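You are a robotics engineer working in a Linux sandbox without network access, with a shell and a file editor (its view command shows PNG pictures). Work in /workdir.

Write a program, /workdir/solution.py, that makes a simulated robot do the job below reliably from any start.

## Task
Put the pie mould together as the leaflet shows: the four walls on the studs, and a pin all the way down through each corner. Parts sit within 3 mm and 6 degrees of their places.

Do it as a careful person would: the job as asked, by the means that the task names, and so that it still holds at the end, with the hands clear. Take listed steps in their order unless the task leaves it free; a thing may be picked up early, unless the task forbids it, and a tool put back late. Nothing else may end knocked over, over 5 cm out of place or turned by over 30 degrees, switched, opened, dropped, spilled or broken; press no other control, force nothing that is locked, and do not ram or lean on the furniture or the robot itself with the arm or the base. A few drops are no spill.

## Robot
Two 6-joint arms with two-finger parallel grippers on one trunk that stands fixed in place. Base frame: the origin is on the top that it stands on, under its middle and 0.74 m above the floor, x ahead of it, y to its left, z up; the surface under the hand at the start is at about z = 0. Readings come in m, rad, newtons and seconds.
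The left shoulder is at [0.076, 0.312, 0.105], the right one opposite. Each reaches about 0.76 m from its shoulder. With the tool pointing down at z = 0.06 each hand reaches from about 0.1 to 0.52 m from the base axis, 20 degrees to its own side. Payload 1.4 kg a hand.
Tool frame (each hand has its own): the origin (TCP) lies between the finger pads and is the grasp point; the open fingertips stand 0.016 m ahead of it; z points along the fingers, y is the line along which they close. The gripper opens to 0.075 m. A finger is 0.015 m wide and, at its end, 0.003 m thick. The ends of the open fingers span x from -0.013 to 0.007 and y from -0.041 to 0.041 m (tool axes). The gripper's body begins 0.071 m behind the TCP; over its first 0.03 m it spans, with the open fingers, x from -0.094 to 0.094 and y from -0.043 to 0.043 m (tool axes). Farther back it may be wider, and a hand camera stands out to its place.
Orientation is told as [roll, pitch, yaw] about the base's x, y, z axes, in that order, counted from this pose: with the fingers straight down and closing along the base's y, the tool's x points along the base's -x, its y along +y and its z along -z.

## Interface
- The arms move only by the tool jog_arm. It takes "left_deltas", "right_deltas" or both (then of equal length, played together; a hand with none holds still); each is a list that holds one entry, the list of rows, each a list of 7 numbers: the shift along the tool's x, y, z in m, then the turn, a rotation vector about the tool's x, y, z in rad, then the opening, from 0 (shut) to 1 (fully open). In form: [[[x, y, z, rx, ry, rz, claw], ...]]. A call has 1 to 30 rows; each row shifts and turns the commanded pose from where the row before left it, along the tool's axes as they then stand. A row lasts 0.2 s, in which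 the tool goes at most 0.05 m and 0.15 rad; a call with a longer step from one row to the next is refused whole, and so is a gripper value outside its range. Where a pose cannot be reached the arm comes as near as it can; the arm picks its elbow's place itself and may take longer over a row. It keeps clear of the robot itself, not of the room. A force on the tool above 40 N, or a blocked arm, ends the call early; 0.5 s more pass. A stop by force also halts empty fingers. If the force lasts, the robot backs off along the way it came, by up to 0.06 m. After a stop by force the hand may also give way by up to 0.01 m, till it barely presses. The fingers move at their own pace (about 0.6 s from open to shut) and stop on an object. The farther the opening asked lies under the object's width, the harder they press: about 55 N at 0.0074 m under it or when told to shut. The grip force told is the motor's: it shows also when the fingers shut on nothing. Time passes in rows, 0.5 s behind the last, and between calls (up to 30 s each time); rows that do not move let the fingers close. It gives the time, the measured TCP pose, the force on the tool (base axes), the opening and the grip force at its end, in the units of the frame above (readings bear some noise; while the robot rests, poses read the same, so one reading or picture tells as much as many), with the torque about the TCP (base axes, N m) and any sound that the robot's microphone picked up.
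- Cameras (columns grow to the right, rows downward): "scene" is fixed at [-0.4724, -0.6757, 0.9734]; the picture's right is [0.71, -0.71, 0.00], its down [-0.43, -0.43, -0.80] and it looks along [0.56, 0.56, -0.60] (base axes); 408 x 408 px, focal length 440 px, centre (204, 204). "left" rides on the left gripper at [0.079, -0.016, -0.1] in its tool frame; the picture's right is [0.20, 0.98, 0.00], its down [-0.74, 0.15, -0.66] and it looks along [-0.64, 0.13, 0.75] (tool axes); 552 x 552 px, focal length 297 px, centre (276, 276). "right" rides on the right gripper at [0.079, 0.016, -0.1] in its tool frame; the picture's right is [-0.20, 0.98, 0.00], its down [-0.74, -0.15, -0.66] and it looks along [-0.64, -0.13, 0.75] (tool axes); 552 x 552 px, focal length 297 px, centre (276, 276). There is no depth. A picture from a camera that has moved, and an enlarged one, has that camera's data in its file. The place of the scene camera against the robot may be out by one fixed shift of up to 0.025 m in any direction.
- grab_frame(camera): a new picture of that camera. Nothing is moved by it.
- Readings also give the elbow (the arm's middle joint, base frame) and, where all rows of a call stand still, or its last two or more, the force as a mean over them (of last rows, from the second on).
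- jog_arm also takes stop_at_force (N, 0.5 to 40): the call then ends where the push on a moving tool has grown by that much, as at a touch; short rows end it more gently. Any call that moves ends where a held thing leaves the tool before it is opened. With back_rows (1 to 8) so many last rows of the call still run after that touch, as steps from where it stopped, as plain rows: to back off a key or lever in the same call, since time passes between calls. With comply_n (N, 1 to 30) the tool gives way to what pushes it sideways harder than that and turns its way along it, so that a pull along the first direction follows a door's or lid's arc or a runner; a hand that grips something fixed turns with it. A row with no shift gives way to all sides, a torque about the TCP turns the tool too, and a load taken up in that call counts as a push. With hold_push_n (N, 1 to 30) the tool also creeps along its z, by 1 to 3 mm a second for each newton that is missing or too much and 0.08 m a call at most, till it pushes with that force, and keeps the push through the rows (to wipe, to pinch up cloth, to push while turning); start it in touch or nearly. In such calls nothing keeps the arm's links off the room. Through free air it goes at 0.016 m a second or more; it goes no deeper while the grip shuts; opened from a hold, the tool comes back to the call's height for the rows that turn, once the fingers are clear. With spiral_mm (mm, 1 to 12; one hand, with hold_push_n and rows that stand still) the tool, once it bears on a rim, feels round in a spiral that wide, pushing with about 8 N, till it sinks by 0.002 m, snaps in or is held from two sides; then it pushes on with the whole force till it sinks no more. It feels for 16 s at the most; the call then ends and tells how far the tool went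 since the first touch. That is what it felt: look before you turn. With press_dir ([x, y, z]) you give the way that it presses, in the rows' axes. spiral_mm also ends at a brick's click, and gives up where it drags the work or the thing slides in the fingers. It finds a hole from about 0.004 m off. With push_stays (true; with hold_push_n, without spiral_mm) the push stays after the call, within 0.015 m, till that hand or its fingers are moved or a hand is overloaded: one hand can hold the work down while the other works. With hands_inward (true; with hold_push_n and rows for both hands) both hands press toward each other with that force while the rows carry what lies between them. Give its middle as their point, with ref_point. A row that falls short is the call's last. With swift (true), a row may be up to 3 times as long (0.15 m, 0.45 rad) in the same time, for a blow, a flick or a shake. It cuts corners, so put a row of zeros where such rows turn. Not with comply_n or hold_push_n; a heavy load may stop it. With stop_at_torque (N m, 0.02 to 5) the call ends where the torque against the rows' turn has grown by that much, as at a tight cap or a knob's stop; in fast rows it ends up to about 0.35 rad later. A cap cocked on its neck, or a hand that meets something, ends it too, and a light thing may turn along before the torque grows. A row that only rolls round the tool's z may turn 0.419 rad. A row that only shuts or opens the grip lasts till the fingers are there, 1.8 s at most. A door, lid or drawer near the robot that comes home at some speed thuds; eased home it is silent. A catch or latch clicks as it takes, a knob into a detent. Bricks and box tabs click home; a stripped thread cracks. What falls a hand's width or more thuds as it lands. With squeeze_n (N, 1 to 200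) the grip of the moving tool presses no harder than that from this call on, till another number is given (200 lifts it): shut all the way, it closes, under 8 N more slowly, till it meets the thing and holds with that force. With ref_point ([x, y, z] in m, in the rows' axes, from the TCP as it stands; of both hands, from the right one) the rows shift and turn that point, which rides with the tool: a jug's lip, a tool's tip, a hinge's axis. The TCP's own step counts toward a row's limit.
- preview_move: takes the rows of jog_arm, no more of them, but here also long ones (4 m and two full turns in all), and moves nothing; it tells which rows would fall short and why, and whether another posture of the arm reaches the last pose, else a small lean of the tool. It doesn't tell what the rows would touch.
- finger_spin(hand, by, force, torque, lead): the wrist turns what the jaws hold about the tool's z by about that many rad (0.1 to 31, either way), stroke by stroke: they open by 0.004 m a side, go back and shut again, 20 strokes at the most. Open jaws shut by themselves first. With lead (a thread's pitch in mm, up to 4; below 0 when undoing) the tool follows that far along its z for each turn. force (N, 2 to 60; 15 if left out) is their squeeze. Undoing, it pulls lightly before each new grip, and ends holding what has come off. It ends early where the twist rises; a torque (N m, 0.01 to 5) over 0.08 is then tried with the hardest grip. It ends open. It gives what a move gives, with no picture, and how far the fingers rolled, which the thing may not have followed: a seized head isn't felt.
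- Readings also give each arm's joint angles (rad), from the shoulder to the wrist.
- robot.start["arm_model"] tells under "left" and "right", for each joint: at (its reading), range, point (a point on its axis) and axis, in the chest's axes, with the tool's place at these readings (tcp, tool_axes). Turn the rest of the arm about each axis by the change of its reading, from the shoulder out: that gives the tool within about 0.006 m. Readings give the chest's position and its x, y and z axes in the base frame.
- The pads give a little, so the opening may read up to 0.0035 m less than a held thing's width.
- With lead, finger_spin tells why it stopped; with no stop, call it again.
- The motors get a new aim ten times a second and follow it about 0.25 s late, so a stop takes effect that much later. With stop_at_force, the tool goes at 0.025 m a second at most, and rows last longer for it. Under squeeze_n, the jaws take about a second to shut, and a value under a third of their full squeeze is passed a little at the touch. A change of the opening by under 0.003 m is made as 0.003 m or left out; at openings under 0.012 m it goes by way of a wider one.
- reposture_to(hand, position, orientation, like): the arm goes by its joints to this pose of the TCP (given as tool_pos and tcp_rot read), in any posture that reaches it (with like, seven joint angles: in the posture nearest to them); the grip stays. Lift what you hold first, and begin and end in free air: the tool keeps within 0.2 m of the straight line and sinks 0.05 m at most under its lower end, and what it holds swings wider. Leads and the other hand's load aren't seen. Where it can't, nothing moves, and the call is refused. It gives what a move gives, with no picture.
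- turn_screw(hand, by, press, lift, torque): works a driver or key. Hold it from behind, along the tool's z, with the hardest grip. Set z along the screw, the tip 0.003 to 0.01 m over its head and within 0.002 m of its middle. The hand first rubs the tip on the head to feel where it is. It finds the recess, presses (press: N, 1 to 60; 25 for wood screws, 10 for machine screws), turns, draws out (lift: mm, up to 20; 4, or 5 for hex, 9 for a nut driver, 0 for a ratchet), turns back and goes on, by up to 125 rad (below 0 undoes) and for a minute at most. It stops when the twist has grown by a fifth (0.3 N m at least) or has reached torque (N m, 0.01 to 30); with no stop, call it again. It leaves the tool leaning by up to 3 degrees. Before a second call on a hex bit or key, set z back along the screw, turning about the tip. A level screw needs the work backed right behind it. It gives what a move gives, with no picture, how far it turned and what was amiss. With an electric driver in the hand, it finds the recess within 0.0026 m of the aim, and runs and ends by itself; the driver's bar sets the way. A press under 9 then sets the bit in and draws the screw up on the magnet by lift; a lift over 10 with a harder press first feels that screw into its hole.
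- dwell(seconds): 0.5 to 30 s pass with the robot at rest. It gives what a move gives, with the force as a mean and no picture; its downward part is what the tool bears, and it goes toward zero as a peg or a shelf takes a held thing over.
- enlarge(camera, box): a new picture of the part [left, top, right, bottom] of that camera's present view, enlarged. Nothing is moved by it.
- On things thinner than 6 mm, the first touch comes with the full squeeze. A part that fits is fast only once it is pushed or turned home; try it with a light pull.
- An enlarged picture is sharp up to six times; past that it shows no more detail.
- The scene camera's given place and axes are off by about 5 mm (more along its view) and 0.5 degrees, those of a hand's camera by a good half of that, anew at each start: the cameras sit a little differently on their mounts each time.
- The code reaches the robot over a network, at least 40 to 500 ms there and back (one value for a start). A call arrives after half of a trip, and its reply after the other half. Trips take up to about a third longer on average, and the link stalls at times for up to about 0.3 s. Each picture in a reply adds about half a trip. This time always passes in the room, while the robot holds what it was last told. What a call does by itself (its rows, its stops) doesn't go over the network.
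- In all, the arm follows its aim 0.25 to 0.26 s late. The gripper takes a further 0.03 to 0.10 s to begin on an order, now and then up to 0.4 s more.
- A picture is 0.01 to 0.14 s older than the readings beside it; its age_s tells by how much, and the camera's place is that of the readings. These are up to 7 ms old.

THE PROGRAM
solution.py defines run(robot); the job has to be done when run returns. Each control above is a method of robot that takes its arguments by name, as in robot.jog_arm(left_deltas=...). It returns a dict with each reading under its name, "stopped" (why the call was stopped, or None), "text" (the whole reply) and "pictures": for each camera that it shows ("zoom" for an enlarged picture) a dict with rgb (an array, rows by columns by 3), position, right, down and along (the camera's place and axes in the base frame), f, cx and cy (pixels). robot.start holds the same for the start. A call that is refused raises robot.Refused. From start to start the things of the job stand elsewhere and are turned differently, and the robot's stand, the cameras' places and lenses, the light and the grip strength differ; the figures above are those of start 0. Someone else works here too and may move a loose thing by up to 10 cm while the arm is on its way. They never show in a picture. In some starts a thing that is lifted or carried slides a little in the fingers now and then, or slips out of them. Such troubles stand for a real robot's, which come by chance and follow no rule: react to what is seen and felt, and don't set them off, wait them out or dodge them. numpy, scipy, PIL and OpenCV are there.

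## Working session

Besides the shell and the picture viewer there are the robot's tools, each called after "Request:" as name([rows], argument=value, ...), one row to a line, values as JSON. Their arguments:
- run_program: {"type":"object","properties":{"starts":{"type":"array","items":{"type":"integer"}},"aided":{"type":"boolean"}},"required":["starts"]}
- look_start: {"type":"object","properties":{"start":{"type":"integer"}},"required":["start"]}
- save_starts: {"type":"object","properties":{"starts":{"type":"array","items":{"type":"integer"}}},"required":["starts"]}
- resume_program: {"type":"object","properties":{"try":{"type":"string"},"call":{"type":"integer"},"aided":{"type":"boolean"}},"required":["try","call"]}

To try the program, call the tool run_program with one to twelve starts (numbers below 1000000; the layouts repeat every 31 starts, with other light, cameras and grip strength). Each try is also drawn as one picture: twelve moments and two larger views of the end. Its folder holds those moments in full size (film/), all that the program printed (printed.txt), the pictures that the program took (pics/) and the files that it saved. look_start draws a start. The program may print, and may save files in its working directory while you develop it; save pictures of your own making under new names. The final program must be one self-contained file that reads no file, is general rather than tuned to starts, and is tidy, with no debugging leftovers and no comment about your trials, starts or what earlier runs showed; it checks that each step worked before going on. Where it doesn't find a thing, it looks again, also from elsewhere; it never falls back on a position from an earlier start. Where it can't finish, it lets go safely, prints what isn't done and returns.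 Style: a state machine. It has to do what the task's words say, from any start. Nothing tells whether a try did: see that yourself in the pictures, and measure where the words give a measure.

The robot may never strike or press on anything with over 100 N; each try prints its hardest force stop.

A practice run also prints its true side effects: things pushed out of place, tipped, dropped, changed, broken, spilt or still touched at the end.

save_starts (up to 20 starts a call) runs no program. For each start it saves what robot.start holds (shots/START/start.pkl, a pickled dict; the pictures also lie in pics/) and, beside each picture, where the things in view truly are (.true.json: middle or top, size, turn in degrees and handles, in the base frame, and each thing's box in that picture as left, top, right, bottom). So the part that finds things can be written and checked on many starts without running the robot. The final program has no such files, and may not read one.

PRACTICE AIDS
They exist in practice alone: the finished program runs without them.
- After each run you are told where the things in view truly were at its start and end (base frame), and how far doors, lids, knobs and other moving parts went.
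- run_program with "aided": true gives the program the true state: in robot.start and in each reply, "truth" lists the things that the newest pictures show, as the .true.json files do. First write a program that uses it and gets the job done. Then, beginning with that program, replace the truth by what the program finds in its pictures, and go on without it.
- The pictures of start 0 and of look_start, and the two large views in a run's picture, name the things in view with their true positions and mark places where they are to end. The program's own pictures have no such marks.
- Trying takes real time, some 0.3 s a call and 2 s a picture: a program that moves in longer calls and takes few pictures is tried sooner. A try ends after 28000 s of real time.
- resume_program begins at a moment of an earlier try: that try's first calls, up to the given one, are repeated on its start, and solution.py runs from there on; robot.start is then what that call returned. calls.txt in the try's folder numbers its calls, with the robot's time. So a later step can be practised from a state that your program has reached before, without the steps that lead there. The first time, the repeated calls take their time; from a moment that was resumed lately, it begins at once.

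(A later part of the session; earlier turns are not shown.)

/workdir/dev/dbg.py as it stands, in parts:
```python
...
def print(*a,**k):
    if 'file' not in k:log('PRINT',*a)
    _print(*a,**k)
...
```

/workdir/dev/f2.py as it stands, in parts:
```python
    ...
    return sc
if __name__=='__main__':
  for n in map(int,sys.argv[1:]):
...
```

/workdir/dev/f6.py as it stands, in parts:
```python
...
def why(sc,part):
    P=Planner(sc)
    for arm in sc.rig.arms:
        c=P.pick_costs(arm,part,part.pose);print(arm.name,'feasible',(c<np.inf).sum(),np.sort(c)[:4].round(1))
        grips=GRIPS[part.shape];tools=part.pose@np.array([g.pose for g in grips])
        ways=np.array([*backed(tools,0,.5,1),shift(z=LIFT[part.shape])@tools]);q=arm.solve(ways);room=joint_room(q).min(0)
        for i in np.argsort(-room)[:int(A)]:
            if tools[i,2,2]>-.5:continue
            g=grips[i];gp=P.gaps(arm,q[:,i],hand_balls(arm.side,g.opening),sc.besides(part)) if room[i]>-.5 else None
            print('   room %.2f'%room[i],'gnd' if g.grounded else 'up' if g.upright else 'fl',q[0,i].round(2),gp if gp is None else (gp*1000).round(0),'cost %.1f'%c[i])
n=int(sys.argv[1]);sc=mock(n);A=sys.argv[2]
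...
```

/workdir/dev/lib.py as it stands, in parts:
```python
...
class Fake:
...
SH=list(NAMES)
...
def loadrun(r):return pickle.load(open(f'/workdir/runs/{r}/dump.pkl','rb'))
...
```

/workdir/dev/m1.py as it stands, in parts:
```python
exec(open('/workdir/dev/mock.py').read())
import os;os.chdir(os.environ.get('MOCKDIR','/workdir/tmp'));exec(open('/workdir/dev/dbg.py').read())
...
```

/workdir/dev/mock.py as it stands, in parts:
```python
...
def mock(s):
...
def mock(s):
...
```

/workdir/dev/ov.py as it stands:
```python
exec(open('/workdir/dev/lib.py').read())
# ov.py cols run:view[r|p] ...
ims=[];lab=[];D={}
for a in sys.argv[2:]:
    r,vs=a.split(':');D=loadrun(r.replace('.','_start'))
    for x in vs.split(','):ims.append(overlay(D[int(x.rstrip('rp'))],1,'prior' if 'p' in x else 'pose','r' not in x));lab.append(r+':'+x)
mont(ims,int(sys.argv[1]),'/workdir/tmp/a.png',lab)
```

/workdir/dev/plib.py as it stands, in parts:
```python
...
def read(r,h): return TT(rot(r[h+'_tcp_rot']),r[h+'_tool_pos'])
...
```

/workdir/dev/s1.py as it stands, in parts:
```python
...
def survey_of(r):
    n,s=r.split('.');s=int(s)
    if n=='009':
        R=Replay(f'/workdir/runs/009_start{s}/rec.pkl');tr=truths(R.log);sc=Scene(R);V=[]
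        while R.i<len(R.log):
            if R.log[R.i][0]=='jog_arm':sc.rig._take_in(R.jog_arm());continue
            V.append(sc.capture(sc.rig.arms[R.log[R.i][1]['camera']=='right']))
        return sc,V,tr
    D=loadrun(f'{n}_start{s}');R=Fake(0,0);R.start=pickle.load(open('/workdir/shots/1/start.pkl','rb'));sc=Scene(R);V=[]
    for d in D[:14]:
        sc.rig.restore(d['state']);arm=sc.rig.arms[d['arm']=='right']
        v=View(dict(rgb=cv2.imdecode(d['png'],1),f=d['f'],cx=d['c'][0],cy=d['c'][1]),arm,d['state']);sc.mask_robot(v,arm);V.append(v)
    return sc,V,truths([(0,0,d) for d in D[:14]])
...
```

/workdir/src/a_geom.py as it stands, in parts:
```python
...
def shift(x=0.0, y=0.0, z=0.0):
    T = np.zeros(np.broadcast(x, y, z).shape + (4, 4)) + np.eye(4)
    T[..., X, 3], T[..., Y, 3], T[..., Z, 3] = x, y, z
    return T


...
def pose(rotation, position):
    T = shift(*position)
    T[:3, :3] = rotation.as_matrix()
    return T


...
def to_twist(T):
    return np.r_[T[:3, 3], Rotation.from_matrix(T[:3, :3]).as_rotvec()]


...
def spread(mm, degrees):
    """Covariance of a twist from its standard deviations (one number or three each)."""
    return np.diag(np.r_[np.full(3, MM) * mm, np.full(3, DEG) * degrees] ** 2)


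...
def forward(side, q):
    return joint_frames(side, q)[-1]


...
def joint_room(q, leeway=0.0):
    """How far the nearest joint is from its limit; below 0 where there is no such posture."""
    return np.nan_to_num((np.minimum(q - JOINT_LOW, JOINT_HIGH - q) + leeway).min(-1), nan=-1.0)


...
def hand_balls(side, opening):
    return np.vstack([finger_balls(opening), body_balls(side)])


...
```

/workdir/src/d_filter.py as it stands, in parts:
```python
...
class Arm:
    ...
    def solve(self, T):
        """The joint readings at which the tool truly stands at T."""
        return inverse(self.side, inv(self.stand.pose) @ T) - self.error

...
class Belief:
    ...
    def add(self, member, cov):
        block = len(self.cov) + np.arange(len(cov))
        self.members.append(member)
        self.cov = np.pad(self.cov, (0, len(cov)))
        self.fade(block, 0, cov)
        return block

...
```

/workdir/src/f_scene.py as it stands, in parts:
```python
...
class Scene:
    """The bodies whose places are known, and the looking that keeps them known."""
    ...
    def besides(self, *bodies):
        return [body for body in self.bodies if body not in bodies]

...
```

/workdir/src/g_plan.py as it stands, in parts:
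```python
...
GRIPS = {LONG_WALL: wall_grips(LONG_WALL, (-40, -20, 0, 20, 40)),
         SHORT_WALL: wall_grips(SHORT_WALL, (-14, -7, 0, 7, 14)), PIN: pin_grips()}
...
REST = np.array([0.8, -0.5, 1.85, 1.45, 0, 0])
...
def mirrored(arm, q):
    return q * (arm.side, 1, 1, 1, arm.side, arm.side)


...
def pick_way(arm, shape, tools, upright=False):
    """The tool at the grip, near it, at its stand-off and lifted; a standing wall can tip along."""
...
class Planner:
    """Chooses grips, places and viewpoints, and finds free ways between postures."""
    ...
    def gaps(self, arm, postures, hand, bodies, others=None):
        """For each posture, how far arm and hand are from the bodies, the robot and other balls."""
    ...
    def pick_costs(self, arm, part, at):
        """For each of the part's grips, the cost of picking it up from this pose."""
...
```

```bash
cd /workdir; awk '$1>60 && $1<185' runs/020_start50/log.txt | cut -c1-150 | grep -v "RECOVER" | uniq -f1 | head -80; head -16 runs/020_start50/log.txt
```

```text
  64.0    v14 l x1.4 long5 q0.66 n192 d[2.3 -0.1 0.1 0.9 -0.5 -0.2] 
  64.0   grasp left long5 grip[-4.1 0.4 52.5 0.0 165.0 0.0] 0.034 up
  64.0    route l 1 [0.13 0.3  1.5  1.29 0.28 1.29]
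  67.3    v15 l x1.0 long5 q0.69 n183 d[0.2 -1.0 -0.4 -0.3 -0.2 0.1] 
  69.2    glide l miss [ 0.  -0.2 -1.7] 0.2deg F [-3. -0. -1.]
  71.5    glide l miss [-0.5  1.1  0.2] 0.2deg F [-1.  0. -1.]
  72.9    grip l 0 -> 0.0026 59.2
  75.2    glide l miss [-1.7  0.5 -5.4] 1.2deg F [-8. -1. -6.]
  75.2    v16 l x1.0 long5 q0.62 n58 d[2.0 2.5 -0.8 0.9 -1.6 -0.8] hold[-0.4 1.0 0.2 -0.6 -1.6 0.6]
  75.2 LINE_UP long5 left slot 0 cost 0.8 grip[-4.1 0.4 52.5 0.0 165.0 0.0] 0.034
  75.2    route l 2 [-0.79  0.17  1.61  1.23 -0.14 -0.99]
  80.8    v17 l x1.0 floor0 q0.86 n150 d[-0.0 -0.2 1.2 -0.2 -0.1 -0.1] 
  80.8    v17 l x1.0 long5 q0.64 n59 d[0.5 0.1 -0.5 0.0 -0.4 -0.2] hold[-0.3 1.0 0.4 -0.6 -1.8 0.7]
  83.3    glide l miss [-1.7  2.9 -4.3] 0.7deg F [-1.  1. -3.]
  84.5    glide l miss [-0.2  0.9 -0.5] 0.3deg F [ 0.  0. -1.]
  86.0    glide l miss [-1.6  1.9 -2.9] 0.5deg F [-1.  0. -3.]
  87.2    glide l miss [ 0.7 -0.1 -0.9] 0.3deg F [-3.  3. -3.]
  88.5    glide l miss [-1.1  0.4 -1.7] 0.6deg F [-1. -0. -3.]
  89.7    glide l miss [ 0.  -1.  -1.2] 0.2deg F [-2.  3. -3.]
  89.7    route r 1 [ 0.38 -0.41  2.38  0.61 -0.81 -0.36]
  95.4    v18 r x3.0 floor0 q0.65 n228 d[-2.3 1.4 1.4 -0.1 0.1 0.3] 
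  95.4    v18 r x3.0 long5 q0.66 n135 d[-2.6 0.0 1.2 0.1 2.1 -0.3] hold[-0.5 0.7 -0.6 -0.8 0.1 0.8]
  95.4    v19 l x1.0 floor0 q0.85 n149 d[-0.5 0.6 0.6 0.1 0.1 -0.1] 
  95.4    v19 l x1.0 long5 q0.66 n57 d[0.6 0.1 -0.2 0.0 -0.4 0.2] hold[-0.4 0.7 -0.8 -0.9 -0.3 0.7]
  98.1    glide l miss [-0.5 -0.4 -1.4] 0.3deg F [ 1. -1. -1.]
  99.4    glide l miss [ 0.1  0.  -0.2] 0.1deg F [ 2. -1. -2.]
  99.4    v20 r x3.0 floor0 q0.68 n223 d[0.0 -0.4 0.0 -0.1 0.0 0.0] 
  99.4    v20 r x3.0 long5 q0.64 n147 d[-0.7 -0.1 -0.4 -0.0 0.6 -0.2] hold[-0.2 0.7 -0.6 -0.9 0.3 0.7]
  99.4    v21 l x1.0 floor0 q0.85 n146 d[0.3 -0.0 0.3 0.0 -0.0 0.0] 
  99.4    v21 l x1.0 long5 q0.67 n57 d[0.6 0.2 -0.1 0.0 -0.4 0.2] hold[-0.5 0.7 -0.7 -0.9 -0.1 0.7]
  99.4 LOWER
 102.9    glide l miss [-0.7  0.4  3.8] 0.1deg F [ 0.  0. -1.]
 102.9    v22 r x3.0 floor0 q0.60 n199 d[0.2 0.0 -0.0 -0.0 0.0 -0.0] 
 102.9    v22 r x3.0 long5 q0.54 n112 d[-0.0 -0.0 0.3 -0.1 0.4 0.0] hold[-0.7 0.7 -0.8 -0.9 0.3 0.7]
 102.9    v23 l x1.0 floor0 q0.85 n170 d[-0.6 -0.3 -0.0 0.1 -0.0 -0.0] 
 102.9    v23 l x1.0 long5 q0.56 n52 d[-1.8 0.2 1.4 0.0 1.5 -0.0] hold[-0.5 0.8 -2.2 -0.9 1.7 0.7]
 102.9    berth long5 None -2.6 1.0 2.3 -0.0 1.9 -0.1
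 102.9 PRINT Setback in lower: the long wall does not sit on the studs.
 107.2    glide l miss [-0.4  0.4  0.9] 0.2deg F [-2.  1. -2.]
 107.2    v24 l x1.0 long5 q0.71 n65 d[1.3 0.3 -0.8 -0.3 -2.2 -0.2] hold[0.4 0.3 -2.0 0.2 -0.1 0.0]
 107.2 LINE_UP long5 left slot 0 cost 0.8 grip[-4.1 0.4 52.5 0.0 165.0 0.0] 0.034
 107.2    route l 1 [-0.8   0.17  1.61  1.22 -0.18 -0.99]
 108.9    v25 l x1.0 floor0 q0.86 n159 d[0.1 0.1 0.2 -0.0 0.0 -0.0] 
 108.9    v25 l x1.0 long5 q0.69 n65 d[0.9 0.1 -0.6 -0.1 -0.5 -0.1] hold[0.3 0.4 -1.6 0.3 -0.4 0.0]
 111.2    glide l miss [-2.2  2.2 -4.8] 1.1deg F [-2.  2. -4.]
 112.5    glide l miss [-0.1 -0.9 -1.4] 0.3deg F [ 0.  0. -1.]
 113.9    glide l miss [-0.9  0.8 -0.2] 0.3deg F [ 0. -1. -2.]
 115.2    glide l miss [-0.8  0.2 -0.6] 0.3deg F [-4.  4. -4.]
 116.5    glide l miss [-0.4  0.3 -0.2] 0.2deg F [-0. -0. -2.]
 116.5    route r 1 [ 0.57 -0.38  2.37  0.5  -0.62  0.07]
 119.6    v26 r x2.7 floor0 q0.60 n267 d[-0.5 0.9 0.4 -0.1 0.0 0.0] 
 119.6    v26 r x2.7 long5 q0.65 n160 d[-0.2 0.1 -0.6 0.4 0.8 -0.3] hold[0.2 0.3 -1.2 0.2 0.3 0.1]
 119.6    v27 l x1.0 floor0 q0.87 n146 d[0.3 0.3 -0.0 0.0 -0.0 -0.0] 
 119.6    v27 l x1.0 long5 q0.76 n64 d[0.1 -0.1 0.0 -0.1 -0.1 0.1] hold[0.1 0.3 -1.3 0.2 0.3 0.1]
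 122.2    glide l miss [ 0.   0.6 -1.9] 0.2deg F [ 1. -2. -1.]
 123.5    glide l miss [ 0.8  0.8 -0.9] 0.1deg F [ 3. -5. -1.]
 124.7    glide l miss [-0.4 -0.2 -1.1] 0.1deg F [ 1. -1. -1.]
 126.0    glide l miss [-1.   0.1 -1. ] 0.3deg F [ 1. -0. -2.]
 126.0    v28 r x2.7 floor0 q0.61 n266 d[-0.0 0.1 -0.0 -0.2 -0.0 0.1] 
 126.0    v28 r x2.7 long5 q0.68 n161 d[0.3 0.5 0.0 0.2 0.1 0.1] hold[-0.2 0.3 -1.4 0.1 0.4 0.1]
 126.0    v29 l x1.0 floor0 q0.87 n145 d[0.2 0.0 0.2 -0.0 0.0 -0.1] 
 126.0    v29 l x1.0 long5 q0.77 n65 d[0.2 -0.0 0.0 -0.1 -0.0 0.1] hold[-0.4 0.3 -1.4 0.2 0.3 0.1]
 128.5    glide l miss [-0.4  0.6 -0.9] 0.4deg F [ 1.  0. -2.]
 129.8    glide l miss [-0.6 -0.2  0.2] 0.2deg F [-2.  1. -3.]
 131.0    glide l miss [ 0.3 -0.   0.4] 0.2deg F [-1.  1. -3.]
 131.0    v30 r x2.7 floor0 q0.60 n264 d[-0.0 -0.0 -0.0 -0.1 0.0 -0.0] 
 131.0    v30 r x2.7 long5 q0.65 n160 d[-0.2 0.2 0.2 0.2 0.0 -0.1] hold[-0.3 0.3 -1.6 0.1 0.3 0.1]
 131.0    v31 l x1.0 floor0 q0.87 n146 d[-0.1 0.0 -0.1 0.0 0.1 -0.1] 
 131.0    v31 l x1.0 long5 q0.77 n65 d[0.2 -0.1 0.0 -0.1 -0.0 0.1] hold[-0.4 0.3 -1.6 0.1 0.3 0.1]
 131.0 LOWER
 134.8    glide l miss [0.7 0.  3.8] 0.2deg F [-0.  0. -3.]
 134.8    v32 r x2.6 floor0 q0.58 n243 d[-0.1 -0.3 0.1 -0.1 0.0 0.1] 
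 134.8    v32 r x2.6 long5 q0.58 n128 d[-0.3 -0.1 -0.5 0.1 0.2 -0.0] hold[-0.2 0.3 -1.3 0.1 0.4 0.1]
 134.8    v33 l x1.0 floor0 q0.85 n170 d[0.2 0.2 0.0 0.1 -0.0 0.0] 
 134.8    v33 l x1.0 long5 q0.76 n65 d[0.2 0.1 0.1 -0.1 -0.1 0.1] hold[-0.3 0.3 -1.3 0.1 0.3 0.0]
 134.8    berth long5 0 0.7 -0.0 0.6 -0.0 -0.1 -0.1
 137.5    grip l 0.02 -> 0.0195 0.1
 139.8    glide l miss [ 2.1 -1.   5. ] 1.0deg F [ 0. -0. -0.]
 139.8 CHECK
 139.8    v34 r x1.8 floor0 q0.45 n316 d[0.5 -0.5 -0.1 0.4 0.1 -0.2] 
   0.0 SURVEY
  31.2    found floor0 [0.297 0.026 0.007] yaw 8 tilt -0 None on None
  31.2    found parts board1 [0.317 0.329 0.021] yaw 0 tilt 0 None on None
  31.2    found parts board2 [ 0.333 -0.27   0.02 ] yaw 8 tilt 0 None on None
  31.2    found leaflet3 [0.65  0.342 0.125] yaw 2 tilt 1 None on None
  31.2    found short4 [ 0.368 -0.175  0.043] yaw 56 tilt -0 None on None
  31.2    found long5 [0.43  0.333 0.044] yaw -70 tilt -0 None on None
  31.2    found short6 [0.209 0.17  0.041] yaw 90 tilt 0 None on None
  31.2    found long7 [ 0.488 -0.189  0.04 ] yaw -100 tilt -13 None on None
  31.2    found pin8 [0.237 0.414 0.052] yaw 90 tilt -0 None on parts board1
  31.2    found pin9 [ 0.266 -0.365  0.052] yaw 92 tilt 0 None on parts board2
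  31.2    found pin10 [0.277 0.364 0.052] yaw 90 tilt -0 None on parts board1
  31.2    found pin11 [ 0.298 -0.31   0.052] yaw 95 tilt 0 None on parts board2
  31.2 FETCH long5 left slot 0 cost 0.8 grip[-4.1 0.4 52.5 0.0 165.0 0.0] 0.034
  31.2    route l 1 [ 0.25 -0.14  1.89  0.94  0.33  0.7 ]
  64.0    v14 l x1.4 long5 q0.66 n192 d[2.3 -0.1 0.1 0.9 -0.5 -0.2] 
```

```bash
cd /workdir; awk '$1>139 && $1<185' runs/020_start50/log.txt | cut -c1-150 | grep -v "RECOVER" | uniq -f1 | head -20; tail -1 runs/020_start*/log.txt; cat > dev/f8.py <<'E'
exec(open('/workdir/dev/mock.py').read())
def scene_at(r,i,shape=None):
    """scene as the program believed it at view i (first obs), arms at rest"""
    D=loadrun(r.replace('.','_start'));o=[o for o in D[i]['obs'] if shape is None or SH[o['shape']] is shape][-1]
    R=Fake(0,0);R.start=pickle.load(open('/workdir/shots/1/start.pkl','rb'));sc=Scene(R)
    for a in sc.rig.arms:a.stand.local=shift(.005,0,0);a.q=mirrored(a,REST);sc.rig.aim[a]=sc.rig.told[a]=forward(a.side,a.q)
    for k,T in o['screens']:sc.add(SH[k],T,spread(1,1))
    return sc,sc.add(SH[o['shape']],o['pose'],spread(1,1))
def why(sc,part,N=6):
    P=Planner(sc)
    for arm in sc.rig.arms:
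        c=P.pick_costs(arm,part,part.pose);print(arm.name,'feasible',(c<np.inf).sum(),np.sort(c)[:4].round(1))
        grips=GRIPS[part.shape];tools=part.pose@np.array([g.pose for g in grips])
        ways=pick_way(arm,part.shape,tools,[g.upright for g in grips]);q=arm.solve(ways);room=np.where(tools[:,2,2]>-.5,-2,joint_room(q).min(0))
        for i in np.argsort(-room)[:N]:
            g=grips[i];gp=P.gaps(arm,q[:,i],hand_balls(arm.side,g.opening),sc.besides(part)) if room[i]>-.5 else None
            print('   room %.2f'%room[i],'gnd' if g.grounded else 'up' if g.upright else 'fl',q[0,i].round(2),joint_room(q[:,i]).round(2),gp if gp is None else (gp*1000).round(0),'cost %.1f'%c[i])
if __name__=='__main__' and len(sys.argv)>2:
    sc,p=scene_at(sys.argv[1],int(sys.argv[2]));print(to_twist(p.pose));why(sc,p)
E
python dev/f8.py 020.50 35
```

```text
 139.8    glide l miss [ 2.1 -1.   5. ] 1.0deg F [ 0. -0. -0.]
 139.8 CHECK
 139.8    v34 r x1.8 floor0 q0.45 n316 d[0.5 -0.5 -0.1 0.4 0.1 -0.2] 
 139.8    sits v34 long5 True q0.60 n131 d[1.2 2.0 -0.0 1.6 -0.5 -0.4] spin 0
 139.8 FETCH long7 right slot 1 cost 6.9 grip[-28.7 0.4 55.1 166.3 0.0 -68.9] 0.034
 139.8    route l 1 [ 0.8  -0.5   1.85  1.45  0.    0.  ]
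 145.1    route r 2 [ 0.21 -0.16  2.29  0.12 -0.1  -0.15]
 149.3    v35 r x1.0 long7 q0.80 n175 d[-0.6 0.6 1.5 -0.6 0.1 -0.2] 
 149.3 PRINT Setback in fetch: no hand can get at the long wall.
 149.3 PRINT Setback in choose: no hand can get at the long wall.
 149.3 GIVE_UP
 149.3 FINISH
 149.3    route r 1 [-0.8  -0.5   1.85  1.45 -0.   -0.  ]
 182.4 PRINT Not in place: 1 of 2 long walls, 2 of 2 short walls, 4 of 4 pins
 182.4 cpu 150.488159582
[ 0.4744 -0.1885  0.0124 -0.2389  0.1496 -1.7436]
left feasible 0 [inf inf inf inf]
   room -1.00 up [-0.63   nan   nan   nan  0.44 -2.04] [-1. -1. -1. -1.] None cost inf
   room -1.00 up [-0.63   nan   nan   nan  0.44 -2.04] [-1. -1. -1. -1.] None cost inf
   room -1.00 up [-0.63   nan   nan   nan  0.44 -2.03] [-1. -1. -1. -1.] None cost inf
   room -1.00 up [-0.63   nan   nan   nan  0.44 -2.03] [-1. -1. -1. -1.] None cost inf
   room -1.00 up [-0.69   nan   nan   nan  0.2  -2.06] [-1. -1. -1. -1.] None cost inf
   room -1.00 up [-0.69   nan   nan   nan  0.2  -2.06] [-1. -1. -1. -1.] None cost inf
right feasible 8 [2.6 2.9 3.3 3.4]
   room 0.07 up [ 0.14  0.74  1.12  1.22 -0.74 -1.13] [0.31 0.16 0.07 0.08] [41. 40. 50. 68.] cost 3.4
   room 0.07 up [ 0.14  0.74  1.12  1.22 -0.74 -1.13] [0.31 0.16 0.07 0.08] [42. 42. 50. 68.] cost 2.6
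   room 0.05 up [ 0.14  0.74  1.1   1.25 -0.74 -1.13] [0.29 0.14 0.05 0.05] [41. 43. 55. 73.] cost 4.1
   room 0.05 up [ 0.14  0.74  1.1   1.25 -0.74 -1.13] [0.29 0.14 0.05 0.05] [43. 42. 55. 73.] cost 3.3
   room 0.03 up [ 0.09  0.72  1.14  1.26 -0.74 -1.19] [0.28 0.13 0.03 0.04] [40. 41. 51. 69.] cost 2.9
   room 0.03 up [ 0.09  0.72  1.14  1.26 -0.74 -1.19] [0.28 0.13 0.03 0.04] [40. 42. 50. 68.] cost 3.7tail: option used in invalid context -- 1
```

```bash
cd /workdir; grep -B12 "PRINT Setback" runs/020_start49/log.txt | grep -v glide | cut -c1-150 | head -44; grep -n "FETCH pin\|PRINT\|found pin" runs/020_start58/log.txt | cut -c1-130 | head -50
```

```text
 199.0    v41 l x1.0 floor0 q0.64 n520 d[1.7 0.4 0.1 0.3 -0.2 -0.1] 
 199.0    v41 l x1.0 short6 q0.77 n133 d[0.2 -0.0 0.1 -0.1 -0.1 0.0] hold[-0.1 -0.3 -0.4 -0.0 0.1 0.1]
 205.3    v42 r x1.0 floor0 q0.00 n0 UNSEEN d[0.0 -0.0 0.0 -0.0 0.0 0.0] 
 205.3    v42 r x1.0 short6 q0.00 n0 UNSEEN d[0.0 0.0 0.0 0.0 0.0 -0.0] hold[-0.1 -0.3 -0.4 -0.0 0.1 0.1]
 205.3    v43 r x1.0 floor0 q0.00 n0 UNSEEN d[0.0 -0.0 0.0 -0.0 0.0 0.0] 
 205.3    v43 r x1.0 short6 q0.00 n0 UNSEEN d[0.0 0.0 0.0 0.0 0.0 -0.0] hold[-0.1 -0.3 -0.4 -0.0 0.1 0.1]
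 205.3    v44 r x1.0 floor0 q0.00 n0 UNSEEN d[0.0 -0.0 0.0 -0.0 0.0 0.0] 
 205.3    v44 r x1.0 short6 q0.00 n0 UNSEEN d[0.0 0.0 0.0 0.0 0.0 -0.0] hold[-0.1 -0.3 -0.4 -0.0 0.1 0.1]
 205.3 PRINT Setback in line_up: the short wall is not to be seen in the fingers.
--
 225.3    v46 l x1.0 floor0 q0.65 n508 d[0.7 0.4 0.8 0.2 -0.2 -0.1] 
 225.3    v46 l x1.0 short6 q0.76 n134 d[0.2 0.1 0.2 0.0 0.0 0.0] hold[-0.0 -0.2 -0.4 0.0 0.1 0.0]
 231.4    v47 r x1.0 floor0 q0.00 n0 UNSEEN d[0.0 0.0 0.0 0.0 0.0 0.0] 
 231.4    v47 r x1.0 short6 q0.00 n0 UNSEEN d[0.0 0.0 0.0 -0.0 -0.0 -0.0] hold[-0.0 -0.2 -0.4 0.0 0.1 0.0]
 231.4    v48 r x1.0 floor0 q0.00 n0 UNSEEN d[0.0 0.0 0.0 0.0 0.0 0.0] 
 231.4    v48 r x1.0 short6 q0.00 n0 UNSEEN d[0.0 0.0 0.0 -0.0 -0.0 -0.0] hold[-0.0 -0.2 -0.4 0.0 0.1 0.0]
 231.4    v49 r x1.0 floor0 q0.00 n0 UNSEEN d[0.0 0.0 0.0 0.0 0.0 0.0] 
 231.4    v49 r x1.0 short6 q0.00 n0 UNSEEN d[0.0 0.0 0.0 -0.0 -0.0 -0.0] hold[-0.0 -0.2 -0.4 0.0 0.1 0.0]
 231.4 PRINT Setback in line_up: the short wall is not to be seen in the fingers.
--
 245.8    route l 1 [-1.26  0.4   1.26  1.17 -0.05 -0.22]
 247.3    v51 l x1.0 floor0 q0.65 n504 d[0.5 0.1 0.1 0.2 -0.1 -0.0] 
 247.3    v51 l x1.0 short6 q0.78 n134 d[0.1 0.1 0.2 0.1 0.0 -0.0] hold[-0.0 -0.2 -0.5 0.0 0.1 0.0]
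 252.1    v52 r x1.0 floor0 q0.00 n0 UNSEEN d[-0.0 0.0 0.0 0.0 0.0 0.0] 
 252.1    v52 r x1.0 short6 q0.00 n0 UNSEEN d[-0.0 0.0 0.0 -0.0 0.0 0.0] hold[-0.0 -0.2 -0.5 0.0 0.1 0.0]
 252.1    v53 r x1.0 floor0 q0.00 n0 UNSEEN d[-0.0 0.0 0.0 0.0 0.0 0.0] 
 252.1    v53 r x1.0 short6 q0.00 n0 UNSEEN d[-0.0 0.0 0.0 -0.0 0.0 0.0] hold[-0.0 -0.2 -0.5 0.0 0.1 0.0]
 252.1    v54 r x1.0 floor0 q0.00 n0 UNSEEN d[-0.0 0.0 0.0 0.0 0.0 0.0] 
 252.1    v54 r x1.0 short6 q0.00 n0 UNSEEN d[-0.0 0.0 0.0 -0.0 0.0 0.0] hold[-0.0 -0.2 -0.5 0.0 0.1 0.0]
 252.1 PRINT Setback in line_up: the short wall is not to be seen in the fingers.
10:  34.4    found pin8 [0.236 0.365 0.053] yaw 89 tilt 0 None on parts board2
11:  34.4    found pin9 [ 0.301 -0.37   0.053] yaw 85 tilt 0 None on parts board1
12:  34.4    found pin10 [ 0.257 -0.416  0.053] yaw 84 tilt 0 None on parts board1
13:  34.4    found pin11 [0.274 0.313 0.053] yaw 86 tilt 0 None on parts board2
272: 427.6 FETCH pin10 right slot 0 cost 2.3 grip[7.8 0.0 6.5 166.3 0.0 -68.9] 0.026
283: 445.6 PRINT Setback in fetch: the pin is not where it was.
295: 484.0    found pin8 [0.236 0.364 0.053] yaw 89 tilt 0 None on parts board2
296: 484.0    found pin9 [ 0.303 -0.369  0.053] yaw 85 tilt 0 None on parts board1
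297: 484.0    found pin11 [0.274 0.313 0.053] yaw 87 tilt 0 None on parts board2
298: 484.0    found pin12 [ 0.258 -0.416  0.053] yaw 81 tilt 0 None on parts board1
310: 509.2 FETCH pin9 right slot 1 cost 2.4 grip[6.4 0.0 7.6 173.9 0.0 -46.6] 0.026
357: 569.1 FETCH pin12 right slot 0 cost 2.5 grip[7.8 0.0 6.5 166.3 0.0 -68.9] 0.026
368: 590.3 PRINT Setback in fetch: the pin is not where it was.
380: 628.7    found pin8 [0.235 0.364 0.053] yaw 90 tilt 0 None on parts board2
381: 628.7    found pin9 [ 0.498 -0.112  0.055] yaw 173 tilt 0 1 on floor0
382: 628.7    found pin11 [0.274 0.313 0.053] yaw 87 tilt 0 None on parts board2
383: 628.7    found pin13 [ 0.258 -0.416  0.053] yaw 78 tilt 0 None on parts board1
392: 644.5 FETCH pin8 left slot 3 cost 2.8 grip[-6.4 0.0 7.6 0.0 150.0 0.0] 0.026
450: 714.7 FETCH pin11 left slot 2 cost 3.1 grip[-4.6 0.0 8.3 0.0 165.0 0.0] 0.026
507: 784.8 FETCH pin13 right slot 0 cost 4.5 grip[7.8 0.0 6.5 166.3 0.0 -68.9] 0.026
518: 802.9 PRINT Setback in fetch: the pin is not where it was.
530: 841.2    found pin8 [ 0.303 -0.088  0.055] yaw -7 tilt -0 3 on floor0
531: 841.2    found pin9 [ 0.498 -0.112  0.056] yaw 173 tilt 0 1 on floor0
532: 841.2    found pin11 [ 0.313 -0.003  0.055] yaw -7 tilt -0 2 on floor0
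533: 841.2    found pin14 [ 0.258 -0.416  0.052] yaw 85 tilt 0 None on parts board1
544: 856.1 FETCH pin14 right slot 0 cost 2.2 grip[7.8 0.0 6.5 166.3 0.0 -68.9] 0.026
561: 883.6 PRINT Setback in fetch: the fingers missed the pin.
563: 883.6 FETCH pin14 right slot 0 cost 2.5 grip[7.8 0.0 6.5 166.3 0.0 -68.9] 0.026
573: 899.3 PRINT Setback in fetch: the pin is not where it was.
585: 936.4    found pin8 [ 0.303 -0.088  0.055] yaw -7 tilt -0 3 on floor0
586: 936.4    found pin9 [ 0.498 -0.112  0.056] yaw 173 tilt 0 1 on floor0
587: 936.4    found pin11 [ 0.313 -0.003  0.055] yaw -7 tilt -0 2 on floor0
588: 936.4    found pin15 [ 0.258 -0.416  0.052] yaw 74 tilt 0 None on parts board1
603: 961.1 FETCH pin15 right slot 0 cost 9.3 grip[6.4 0.0 7.6 173.9 0.0 -46.6] 0.026
613: 978.9 PRINT Setback in fetch: the pin is not where it was.
625:1015.7    found pin8 [ 0.303 -0.088  0.055] yaw -7 tilt -0 3 on floor0
626:1015.7    found pin9 [ 0.498 -0.112  0.056] yaw 173 tilt 0 1 on floor0
627:1015.7    found pin11 [ 0.313 -0.003  0.055] yaw -7 tilt -0 2 on floor0
628:1015.7    found pin16 [ 0.258 -0.416  0.052] yaw 81 tilt 0 None on parts board1
639:1030.3 FETCH pin16 right slot 0 cost 3.2 grip[7.8 0.0 6.5 166.3 0.0 -68.9] 0.026
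650:1050.7 PRINT Setback in fetch: the pin is not where it was.
662:1087.3    found pin8 [ 0.303 -0.088  0.055] yaw -7 tilt -0 3 on floor0
663:1087.3    found pin9 [ 0.498 -0.112  0.056] yaw 173 tilt 0 1 on floor0
664:1087.3    found pin11 [ 0.313 -0.003  0.055] yaw -7 tilt -0 2 on floor0
665:1087.3    found pin17 [ 0.258 -0.416  0.052] yaw 83 tilt 0 None on parts board1
680:1111.4 FETCH pin17 right slot 0 cost 3.1 grip[7.8 0.0 6.5 166.3 0.0 -68.9] 0.026
690:1129.0 PRINT Setback in fetch: the pin is not where it was.
702:1166.0    found pin8 [ 0.303 -0.088  0.055] yaw -7 tilt -0 3 on floor0
703:1166.0    found pin9 [ 0.498 -0.112  0.056] yaw 173 tilt 0 1 on floor0
704:1166.0    found pin11 [ 0.313 -0.003  0.055] yaw -7 tilt -0 2 on floor0
```

```bash
cd /workdir; sed -n '272,283p;544,562p' runs/020_start58/log.txt | cut -c1-130; V=$(sed -n '272,283p;357,368p' runs/020_start58/log.txt | grep "pin1" | grep -o " v[0-9]*" | tr -d ' v' | paste -sd,); echo $V; python dev/ov.py 3 020.58:$V
```

```text
 427.6 FETCH pin10 right slot 0 cost 2.3 grip[7.8 0.0 6.5 166.3 0.0 -68.9] 0.026
 427.6    route l 1 [ 0.8  -0.5   1.85  1.45  0.    0.  ]
 433.8    route r 2 [-1.11 -0.13  2.05  1.18 -0.65 -0.51]
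 438.0    v74 r x1.6 parts board1 q0.65 n159 d[-0.9 -0.2 0.8 -0.1 -0.1 -0.5] 
 438.0    v74 r x1.6 pin10 q0.26 n75 UNSEEN d[2.6 0.2 -0.0 -0.7 1.2 0.2] 
 438.0    route r 1 [-1.07 -0.29  2.1   1.22 -0.27  0.7 ]
 442.2    v75 r x1.0 parts board1 q0.78 n100 d[0.3 0.2 -0.6 0.1 -0.0 0.0] 
 442.2    v75 r x1.0 pin10 q0.32 n57 UNSEEN d[1.6 1.7 -0.1 0.5 -1.0 -12.9] 
 442.2    route r 1 [-0.96 -0.19  1.96  1.46 -0.27  1.71]
 445.6    v76 r x2.2 parts board1 q0.63 n79 d[-0.3 1.5 0.7 0.2 -0.1 0.0] 
 445.6    v76 r x2.2 pin10 q0.28 n54 UNSEEN d[1.9 0.5 0.1 -0.4 -0.6 2.1] 
 445.6 PRINT Setback in fetch: the pin is not where it was.
 856.1 FETCH pin14 right slot 0 cost 2.2 grip[7.8 0.0 6.5 166.3 0.0 -68.9] 0.026
 856.1    route l 1 [ 0.8  -0.5   1.85  1.45  0.    0.  ]
 860.7    route r 1 [-1.2   0.15  1.89  1.37 -0.6  -0.12]
 863.7    v160 r x1.8 parts board1 q0.58 n170 d[-0.4 1.1 1.7 0.1 0.2 -0.4] 
 863.7    v160 r x1.8 pin14 q0.26 n68 UNSEEN d[2.0 0.7 -0.1 -0.7 0.4 -6.5] 
 863.7    route r 2 [-0.12 -0.09  1.9   1.34  0.4   0.14]
 869.2    v161 r x1.0 parts board1 q0.72 n190 d[-0.1 0.4 0.1 -0.1 0.1 0.2] 
 869.2    v161 r x1.0 pin14 q0.50 n54 d[1.3 0.3 -0.2 0.1 -0.6 10.0] 
 869.2   grasp right pin14 grip[7.8 0.0 6.5 166.3 0.0 -68.9] 0.026 up
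 869.2    route r 1 [ 0.08 -0.34  2.2   1.31  0.79  1.57]
 872.8    v162 r x1.0 pin14 q0.50 n58 d[-0.7 -0.1 1.3 -0.2 0.3 0.2] 
 875.1    glide r miss [-0.3 -1.6 -1.4] 0.3deg F [-0. -0. -1.]
 876.5    glide r miss [ 0.3 -0.8  0.1] 0.3deg F [ 0. -0.  1.]
 878.8    glide r miss [-0.2 -0.9 -0.7] 0.6deg F [ 1.  1. -0.]
 880.2    grip r 0 -> 0.0199 53.4
 881.5    grip r 0.026 -> 0.0258 0.1
 883.6    glide r miss [-0.3 -0.9 -0.4] 0.4deg F [-1. -2. -1.]
 883.6 PRINT Setback in fetch: the fingers missed the pin.
 883.6 RECOVER
74,75,76,102,103,104
```

View /workdir/tmp/a.png

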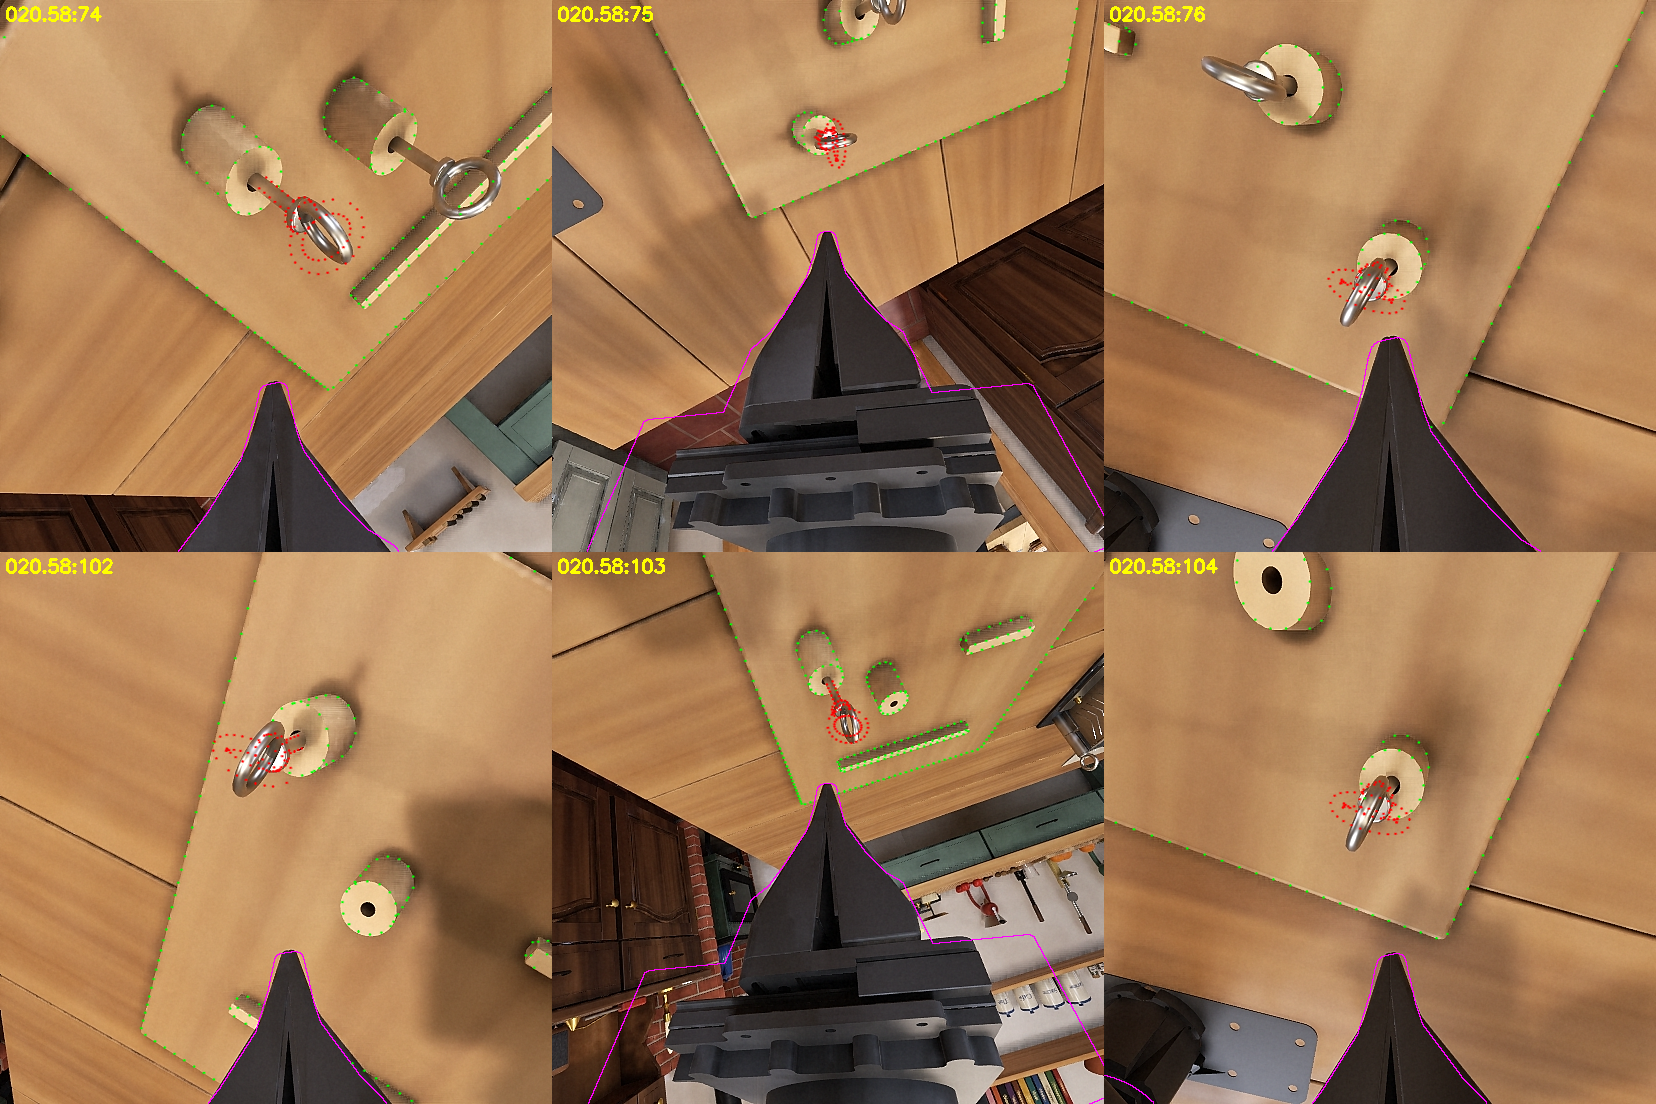

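```bash
cd /workdir; python - <<'E'
import pickle,glob,numpy as np
for f in sorted(glob.glob('runs/0[12]*_start*/dump.pkl')):
    D=pickle.load(open(f,'rb'));K={}
    for i,d in enumerate(D):
        for t in d['truth'] or []:
            if t['name']=='mould pin' and abs(t['centre'][2]-.051)<.0015 and abs(t['centre'][1])>.24:
                k=next((k for k in K if np.hypot(k[0]-t['centre'][0],k[1]-t['centre'][1])<.01),tuple(t['centre'][:2]))
                L=K.setdefault(k,[])
                if not L or abs(L[-1][1]-t['yaw'])>4:L.append((int(d['t']),t['yaw']))
    print(f[5:-9],{k:v[:8] for k,v in K.items() if len(v)>1})
E
```

```text
010_start1 {}
010_start16 {}
010_start7 {}
010_start8 {}
011_start0 {}
011_start3 {}
011_start8 {}
012_start33 {}
012_start34 {}
012_start35 {}
012_start36 {}
017_start34 {}
017_start40 {}
017_start54 {}
017_start59 {}
018_start41 {}
018_start44 {}
018_start45 {(0.229, 0.36): [(3, -90.0), (544, -150.0)]}
018_start49 {}
018_start50 {}
018_start58 {}
020_start49 {}
020_start50 {}
020_start58 {(0.243, -0.413): [(3, -95.0), (357, -13.0), (1291, -92.0)]}
```

```bash
cd /workdir; python - <<'E'
import pickle,glob,numpy as np
for r,k in(('020_start58',(.243,-.413)),('018_start45',(.229,.36))):
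    D=pickle.load(open(f'runs/{r}/dump.pkl','rb'))
    print([(i,int(d['t']),t['centre'],t['yaw'],t['tilt']) for i,d in enumerate(D) for t in d['truth'] or [] if t['name']=='mould pin' and np.hypot(k[0]-t['centre'][0],k[1]-t['centre'][1])<.01 and d['t']>25 and d['t']<560][-7:])
E
awk '$1>268 && $1<362' runs/020_start58/log.txt | cut -c1-130 | head -50
```

```text
[(90, 477, [0.243, -0.412, 0.051], -13.0, 4), (91, 499, [0.243, -0.412, 0.051], -13.0, 4), (92, 509, [0.243, -0.412, 0.051], -13.0, 4), (93, 514, [0.243, -0.412, 0.051], -13.0, 4), (94, 518, [0.243, -0.412, 0.051], -13.0, 4), (95, 531, [0.243, -0.412, 0.051], -13.0, 4), (96, 537, [0.243, -0.412, 0.051], -13.0, 4)]
[(82, 493, [0.229, 0.36, 0.051], -90.0, 2), (83, 499, [0.229, 0.36, 0.051], -90.0, 2), (84, 511, [0.229, 0.361, 0.117], -88.0, 1), (85, 518, [0.229, 0.361, 0.117], -87.0, 1), (86, 524, [0.231, 0.361, 0.13], -150.0, 1), (87, 544, [0.229, 0.361, 0.051], -150.0, 3), (88, 548, [0.229, 0.361, 0.051], -150.0, 3)]
 269.5    glide r miss [-1.9 -3.1 -3.8] 1.2deg F [-2.  0. -1.]
 270.9    glide r miss [ 0.2 -0.5 -2.7] 0.4deg F [ 2.  1. -1.]
 272.5    glide r miss [-0.8 -1.1 -1.6] 0.6deg F [ 2.  0. -0.]
 273.9    glide r miss [-0.6 -0.9 -1.4] 0.4deg F [-1.  1. -1.]
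 273.9    route l 1 [-0.43 -0.36  2.41  0.11  0.44 -1.17]
 278.4    v46 l x3.7 floor0 q0.51 n277 d[-0.8 0.7 2.2 0.1 -0.3 -0.1] 
 278.4    v46 l x3.7 short4 q0.69 n152 d[1.5 0.4 -0.2 0.3 -0.5 -0.1] hold[1.5 -0.3 -0.9 0.2 0.1 0.1]
 278.4    v47 r x1.0 floor0 q0.67 n187 d[-0.1 -0.9 -0.8 -0.0 -0.0 -0.0] 
 278.4    v47 r x1.0 short4 q0.78 n127 d[-0.3 -0.1 0.3 -0.0 0.3 0.0] hold[1.2 -0.3 -0.6 0.1 -0.2 0.1]
 281.8    glide r miss [ 1.   0.1 -0.8] 0.1deg F [ 2. -0. -0.]
 281.8    v48 l x3.7 floor0 q0.50 n272 d[0.0 -0.2 0.4 -0.1 -0.3 -0.0] 
 281.8    v48 l x3.7 short4 q0.70 n154 d[0.9 0.0 -0.6 0.2 -0.3 -0.1] hold[1.7 -0.2 -0.7 0.2 0.1 0.1]
 281.8    v49 r x1.0 floor0 q0.64 n184 d[0.1 -0.4 -0.6 0.0 0.1 0.0] 
 281.8    v49 r x1.0 short4 q0.77 n127 d[-0.4 -0.0 0.6 -0.1 0.3 -0.0] hold[1.3 -0.3 -0.7 0.2 -0.2 0.1]
 285.7    glide r miss [ 0.8 -0.9 -1.8] 0.1deg F [ 1.  0. -1.]
 287.0    glide r miss [-0.2 -0.7 -2. ] 0.2deg F [ 1.  0. -1.]
 288.3    glide r miss [-0.4  0.1 -1.5] 0.1deg F [-6. -1. -2.]
 289.7    glide r miss [ 0.7 -0.2 -0.2] 0.2deg F [ 2.  0. -1.]
 289.7    v50 l x3.7 floor0 q0.49 n291 d[0.1 -0.1 0.3 0.1 0.1 -0.0] 
 289.7    v50 l x3.7 short4 q0.68 n138 d[1.0 0.4 -0.6 0.3 -0.2 -0.0] hold[1.6 -0.2 -0.8 0.2 -0.0 0.0]
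 289.7    v51 r x1.0 floor0 q0.66 n174 d[0.1 -0.2 -0.7 0.1 0.0 0.0] 
 289.7    v51 r x1.0 short4 q0.75 n82 d[-0.3 -0.2 0.5 -0.1 0.2 0.0] hold[1.4 -0.2 -0.7 0.2 -0.1 0.0]
 293.6    glide r miss [-0.4 -1.2  0. ] 0.3deg F [-4. -0. -3.]
 294.9    glide r miss [-0.6  0.1  0. ] 0.2deg F [-2. -1. -2.]
 296.2    glide r miss [ 0.3  0.7 -0.6] 0.2deg F [-2. -1. -2.]
 297.6    glide r miss [ 0.8 -1.1 -0.5] 0.2deg F [ 7.  2. -1.]
 297.6    v52 l x3.7 floor0 q0.47 n290 d[0.1 -0.4 0.3 0.1 -0.3 -0.2] 
 297.6    v52 l x3.7 short4 q0.66 n139 d[-0.2 -0.1 -1.0 0.1 -0.3 -0.0] hold[1.4 -0.2 -0.0 0.2 0.1 -0.0]
 297.6    v53 r x1.0 floor0 q0.67 n169 d[0.6 -0.2 -0.3 0.0 -0.0 0.0] 
 297.6    v53 r x1.0 short4 q0.72 n80 d[-0.1 -0.0 0.7 -0.1 0.2 0.1] hold[1.2 -0.2 -0.2 0.2 -0.1 -0.0]
 297.6 LOWER
 301.9    glide r miss [-0.5  0.7  3.1] 0.1deg F [-3. -1. -2.]
 301.9    v54 l x3.8 floor0 q0.47 n268 d[-0.0 -0.2 0.5 0.2 -0.1 -0.1] 
 301.9    v54 l x3.8 short4 q0.61 n102 d[0.7 0.2 0.1 0.1 -0.0 0.0] hold[1.4 -0.2 -0.6 0.2 -0.1 -0.0]
 301.9    v55 r x1.0 floor0 q0.66 n172 d[-0.3 0.3 -0.3 0.0 0.1 -0.1] 
 301.9    v55 r x1.0 short4 q0.70 n51 d[0.3 -0.0 0.2 0.0 -0.2 -0.0] hold[1.5 -0.2 -0.8 0.2 0.1 -0.0]
 301.9    berth short4 0 0.6 -0.3 0.3 0.1 -0.1 0.2
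 305.6    grip r 0.02 -> 0.0204 0.0
 307.9    glide r miss [1.8 3.  3.2] 1.0deg F [3. 0. 1.]
 307.9 CHECK
 307.9    v56 l x3.4 floor0 q0.49 n262 d[0.0 -0.1 0.3 0.1 -0.2 -0.1] 
 307.9    sits v56 short4 True q0.55 n127 d[0.2 0.8 -0.4 1.3 0.0 -0.1] spin 90
 307.9 FETCH short6 right slot 1 cost 15.5 grip[0.0 20.5 1.5 0.0 127.3 -127.3] 0.014
 307.9    route l 1 [ 0.8  -0.5   1.85  1.45  0.    0.  ]
 314.1    route r 2 [-0.84 -0.23  2.23  1.44  0.14  1.85]
 323.5    v57 r x1.8 short6 q0.78 n249 d[-0.7 -1.7 2.1 -2.0 -0.2 0.2] 
 323.5   grasp right short6 grip[0.0 20.5 1.5 0.0 127.3 -127.3] 0.014 flange
 323.5    route r 1 [-0.87 -0.31  2.31  1.2   0.02  0.75]
 328.1    v58 r x1.0 short6 q0.73 n179 d[-0.3 -0.0 -1.4 0.5 0.0 0.1] 
 330.2    glide r miss [-0.3  0.3 -0.2] 0.4deg F [ 0. -1. -1.]
```

```bash
cd /workdir; awk '$1>330 && $1<372' runs/020_start58/log.txt | cut -c1-130 | head -30; python - <<'E'
import pickle,glob,numpy as np
D=pickle.load(open(f'runs/020_start58/dump.pkl','rb'));k=(.243,-.413)
print([(i,int(d['t']),t['yaw'],t['tilt']) for i,d in enumerate(D) for t in d['truth'] or [] if t['name']=='mould pin' and np.hypot(k[0]-t['centre'][0],k[1]-t['centre'][1])<.01 and d['t']>25 and d['t']<400])
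E
python dev/ov.py 3 020.58:57,58,59
```

```text
 330.2    glide r miss [-0.3  0.3 -0.2] 0.4deg F [ 0. -1. -1.]
 332.6    glide r miss [-1.3  0.5  0.5] 0.4deg F [ 1.  1. -1.]
 334.0    glide r miss [-1.4  0.4  0.6] 0.4deg F [-0.  0. -0.]
 335.3    glide r miss [-0.9  0.7  0.4] 0.4deg F [-0. -0.  1.]
 336.7    glide r miss [-0.9  0.7  0.3] 0.3deg F [0. 0. 2.]
 338.0    glide r miss [-1.2  0.5  0.1] 0.4deg F [0. 1. 1.]
 339.4    grip r 0 -> 0.0025 52.9
 341.7    glide r miss [ 1.8 -1.9 -0.5] 0.7deg F [ 2. -2.  0.]
 341.7    v59 r x1.4 short6 q0.78 n145 d[0.9 0.1 -0.6 0.3 0.2 0.8] hold[-0.6 0.5 0.0 -0.2 -0.8 -0.2]
 341.7 HAND_OVER short6 right slot 1 cost 15.3 grip[0.0 20.5 1.5 0.0 127.3 -127.3] 0.014
 341.7    route r 2 [ 1.05  0.11  2.    0.34 -0.11 -1.84]
 357.1    v60 r x1.0 short6 q0.80 n143 d[-0.1 0.3 -0.0 0.2 -0.0 0.0] hold[-0.5 0.4 -0.2 -0.3 -0.9 -0.2]
 357.1    route l 1 [ 0.08 -0.03  1.9   1.19  0.7  -0.81]
 361.3    v61 l x1.7 short6 q0.69 n243 d[0.4 0.7 -1.6 0.0 -0.2 -0.6] hold[-0.6 0.5 -0.4 -0.2 -0.4 -0.2]
 361.3   grasp left short6 grip[8.0 0.4 53.5 173.9 0.0 -46.6] 0.034 up
 361.3    route l 1 [ 0.04 -0.37  2.3   0.68  0.92 -0.23]
 364.3    v62 l x1.0 short6 q0.64 n164 d[0.5 -0.2 -0.4 0.2 0.0 -0.2] hold[-0.7 0.5 -0.3 -0.2 -0.1 -0.2]
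 366.6    glide l miss [-0.6 -0.8 -0.6] 0.4deg F [-2. -0. -2.]
 368.9    glide l miss [-1.2 -0.2 -0.3] 0.2deg F [-1. -0. -2.]
 370.3    glide l miss [-0.4 -0.1  0.1] 0.2deg F [ 1.  0. -0.]
 371.7    grip l 0 -> 0.0025 53.0
[(12, 27, -95.0, 2), (13, 27, -95.0, 2), (14, 67, -95.0, 2), (15, 71, -95.0, 2), (16, 81, -95.0, 2), (17, 84, -95.0, 2), (18, 100, -95.0, 2), (19, 100, -95.0, 2), (20, 108, -95.0, 2), (21, 108, -95.0, 2), (22, 112, -95.0, 2), (23, 112, -95.0, 2), (24, 118, -95.0, 2), (25, 127, -95.0, 2), (26, 131, -95.0, 2), (27, 145, -95.0, 2), (28, 154, -95.0, 2), (41, 234, -95.0, 2), (42, 238, -95.0, 2), (43, 246, -95.0, 2), (44, 261, -95.0, 2), (45, 267, -95.0, 2), (46, 278, -95.0, 2), (47, 278, -95.0, 2), (48, 281, -95.0, 2), (49, 281, -95.0, 2), (50, 289, -95.0, 2), (51, 289, -95.0, 2), (52, 297, -95.0, 2), (53, 297, -95.0, 2), (54, 301, -95.0, 2), (55, 301, -95.0, 2), (56, 307, -95.0, 2), (57, 323, -95.0, 2), (58, 328, -95.0, 2), (59, 341, -95.0, 2), (60, 357, -13.0, 4), (61, 361, -13.0, 4)]
```

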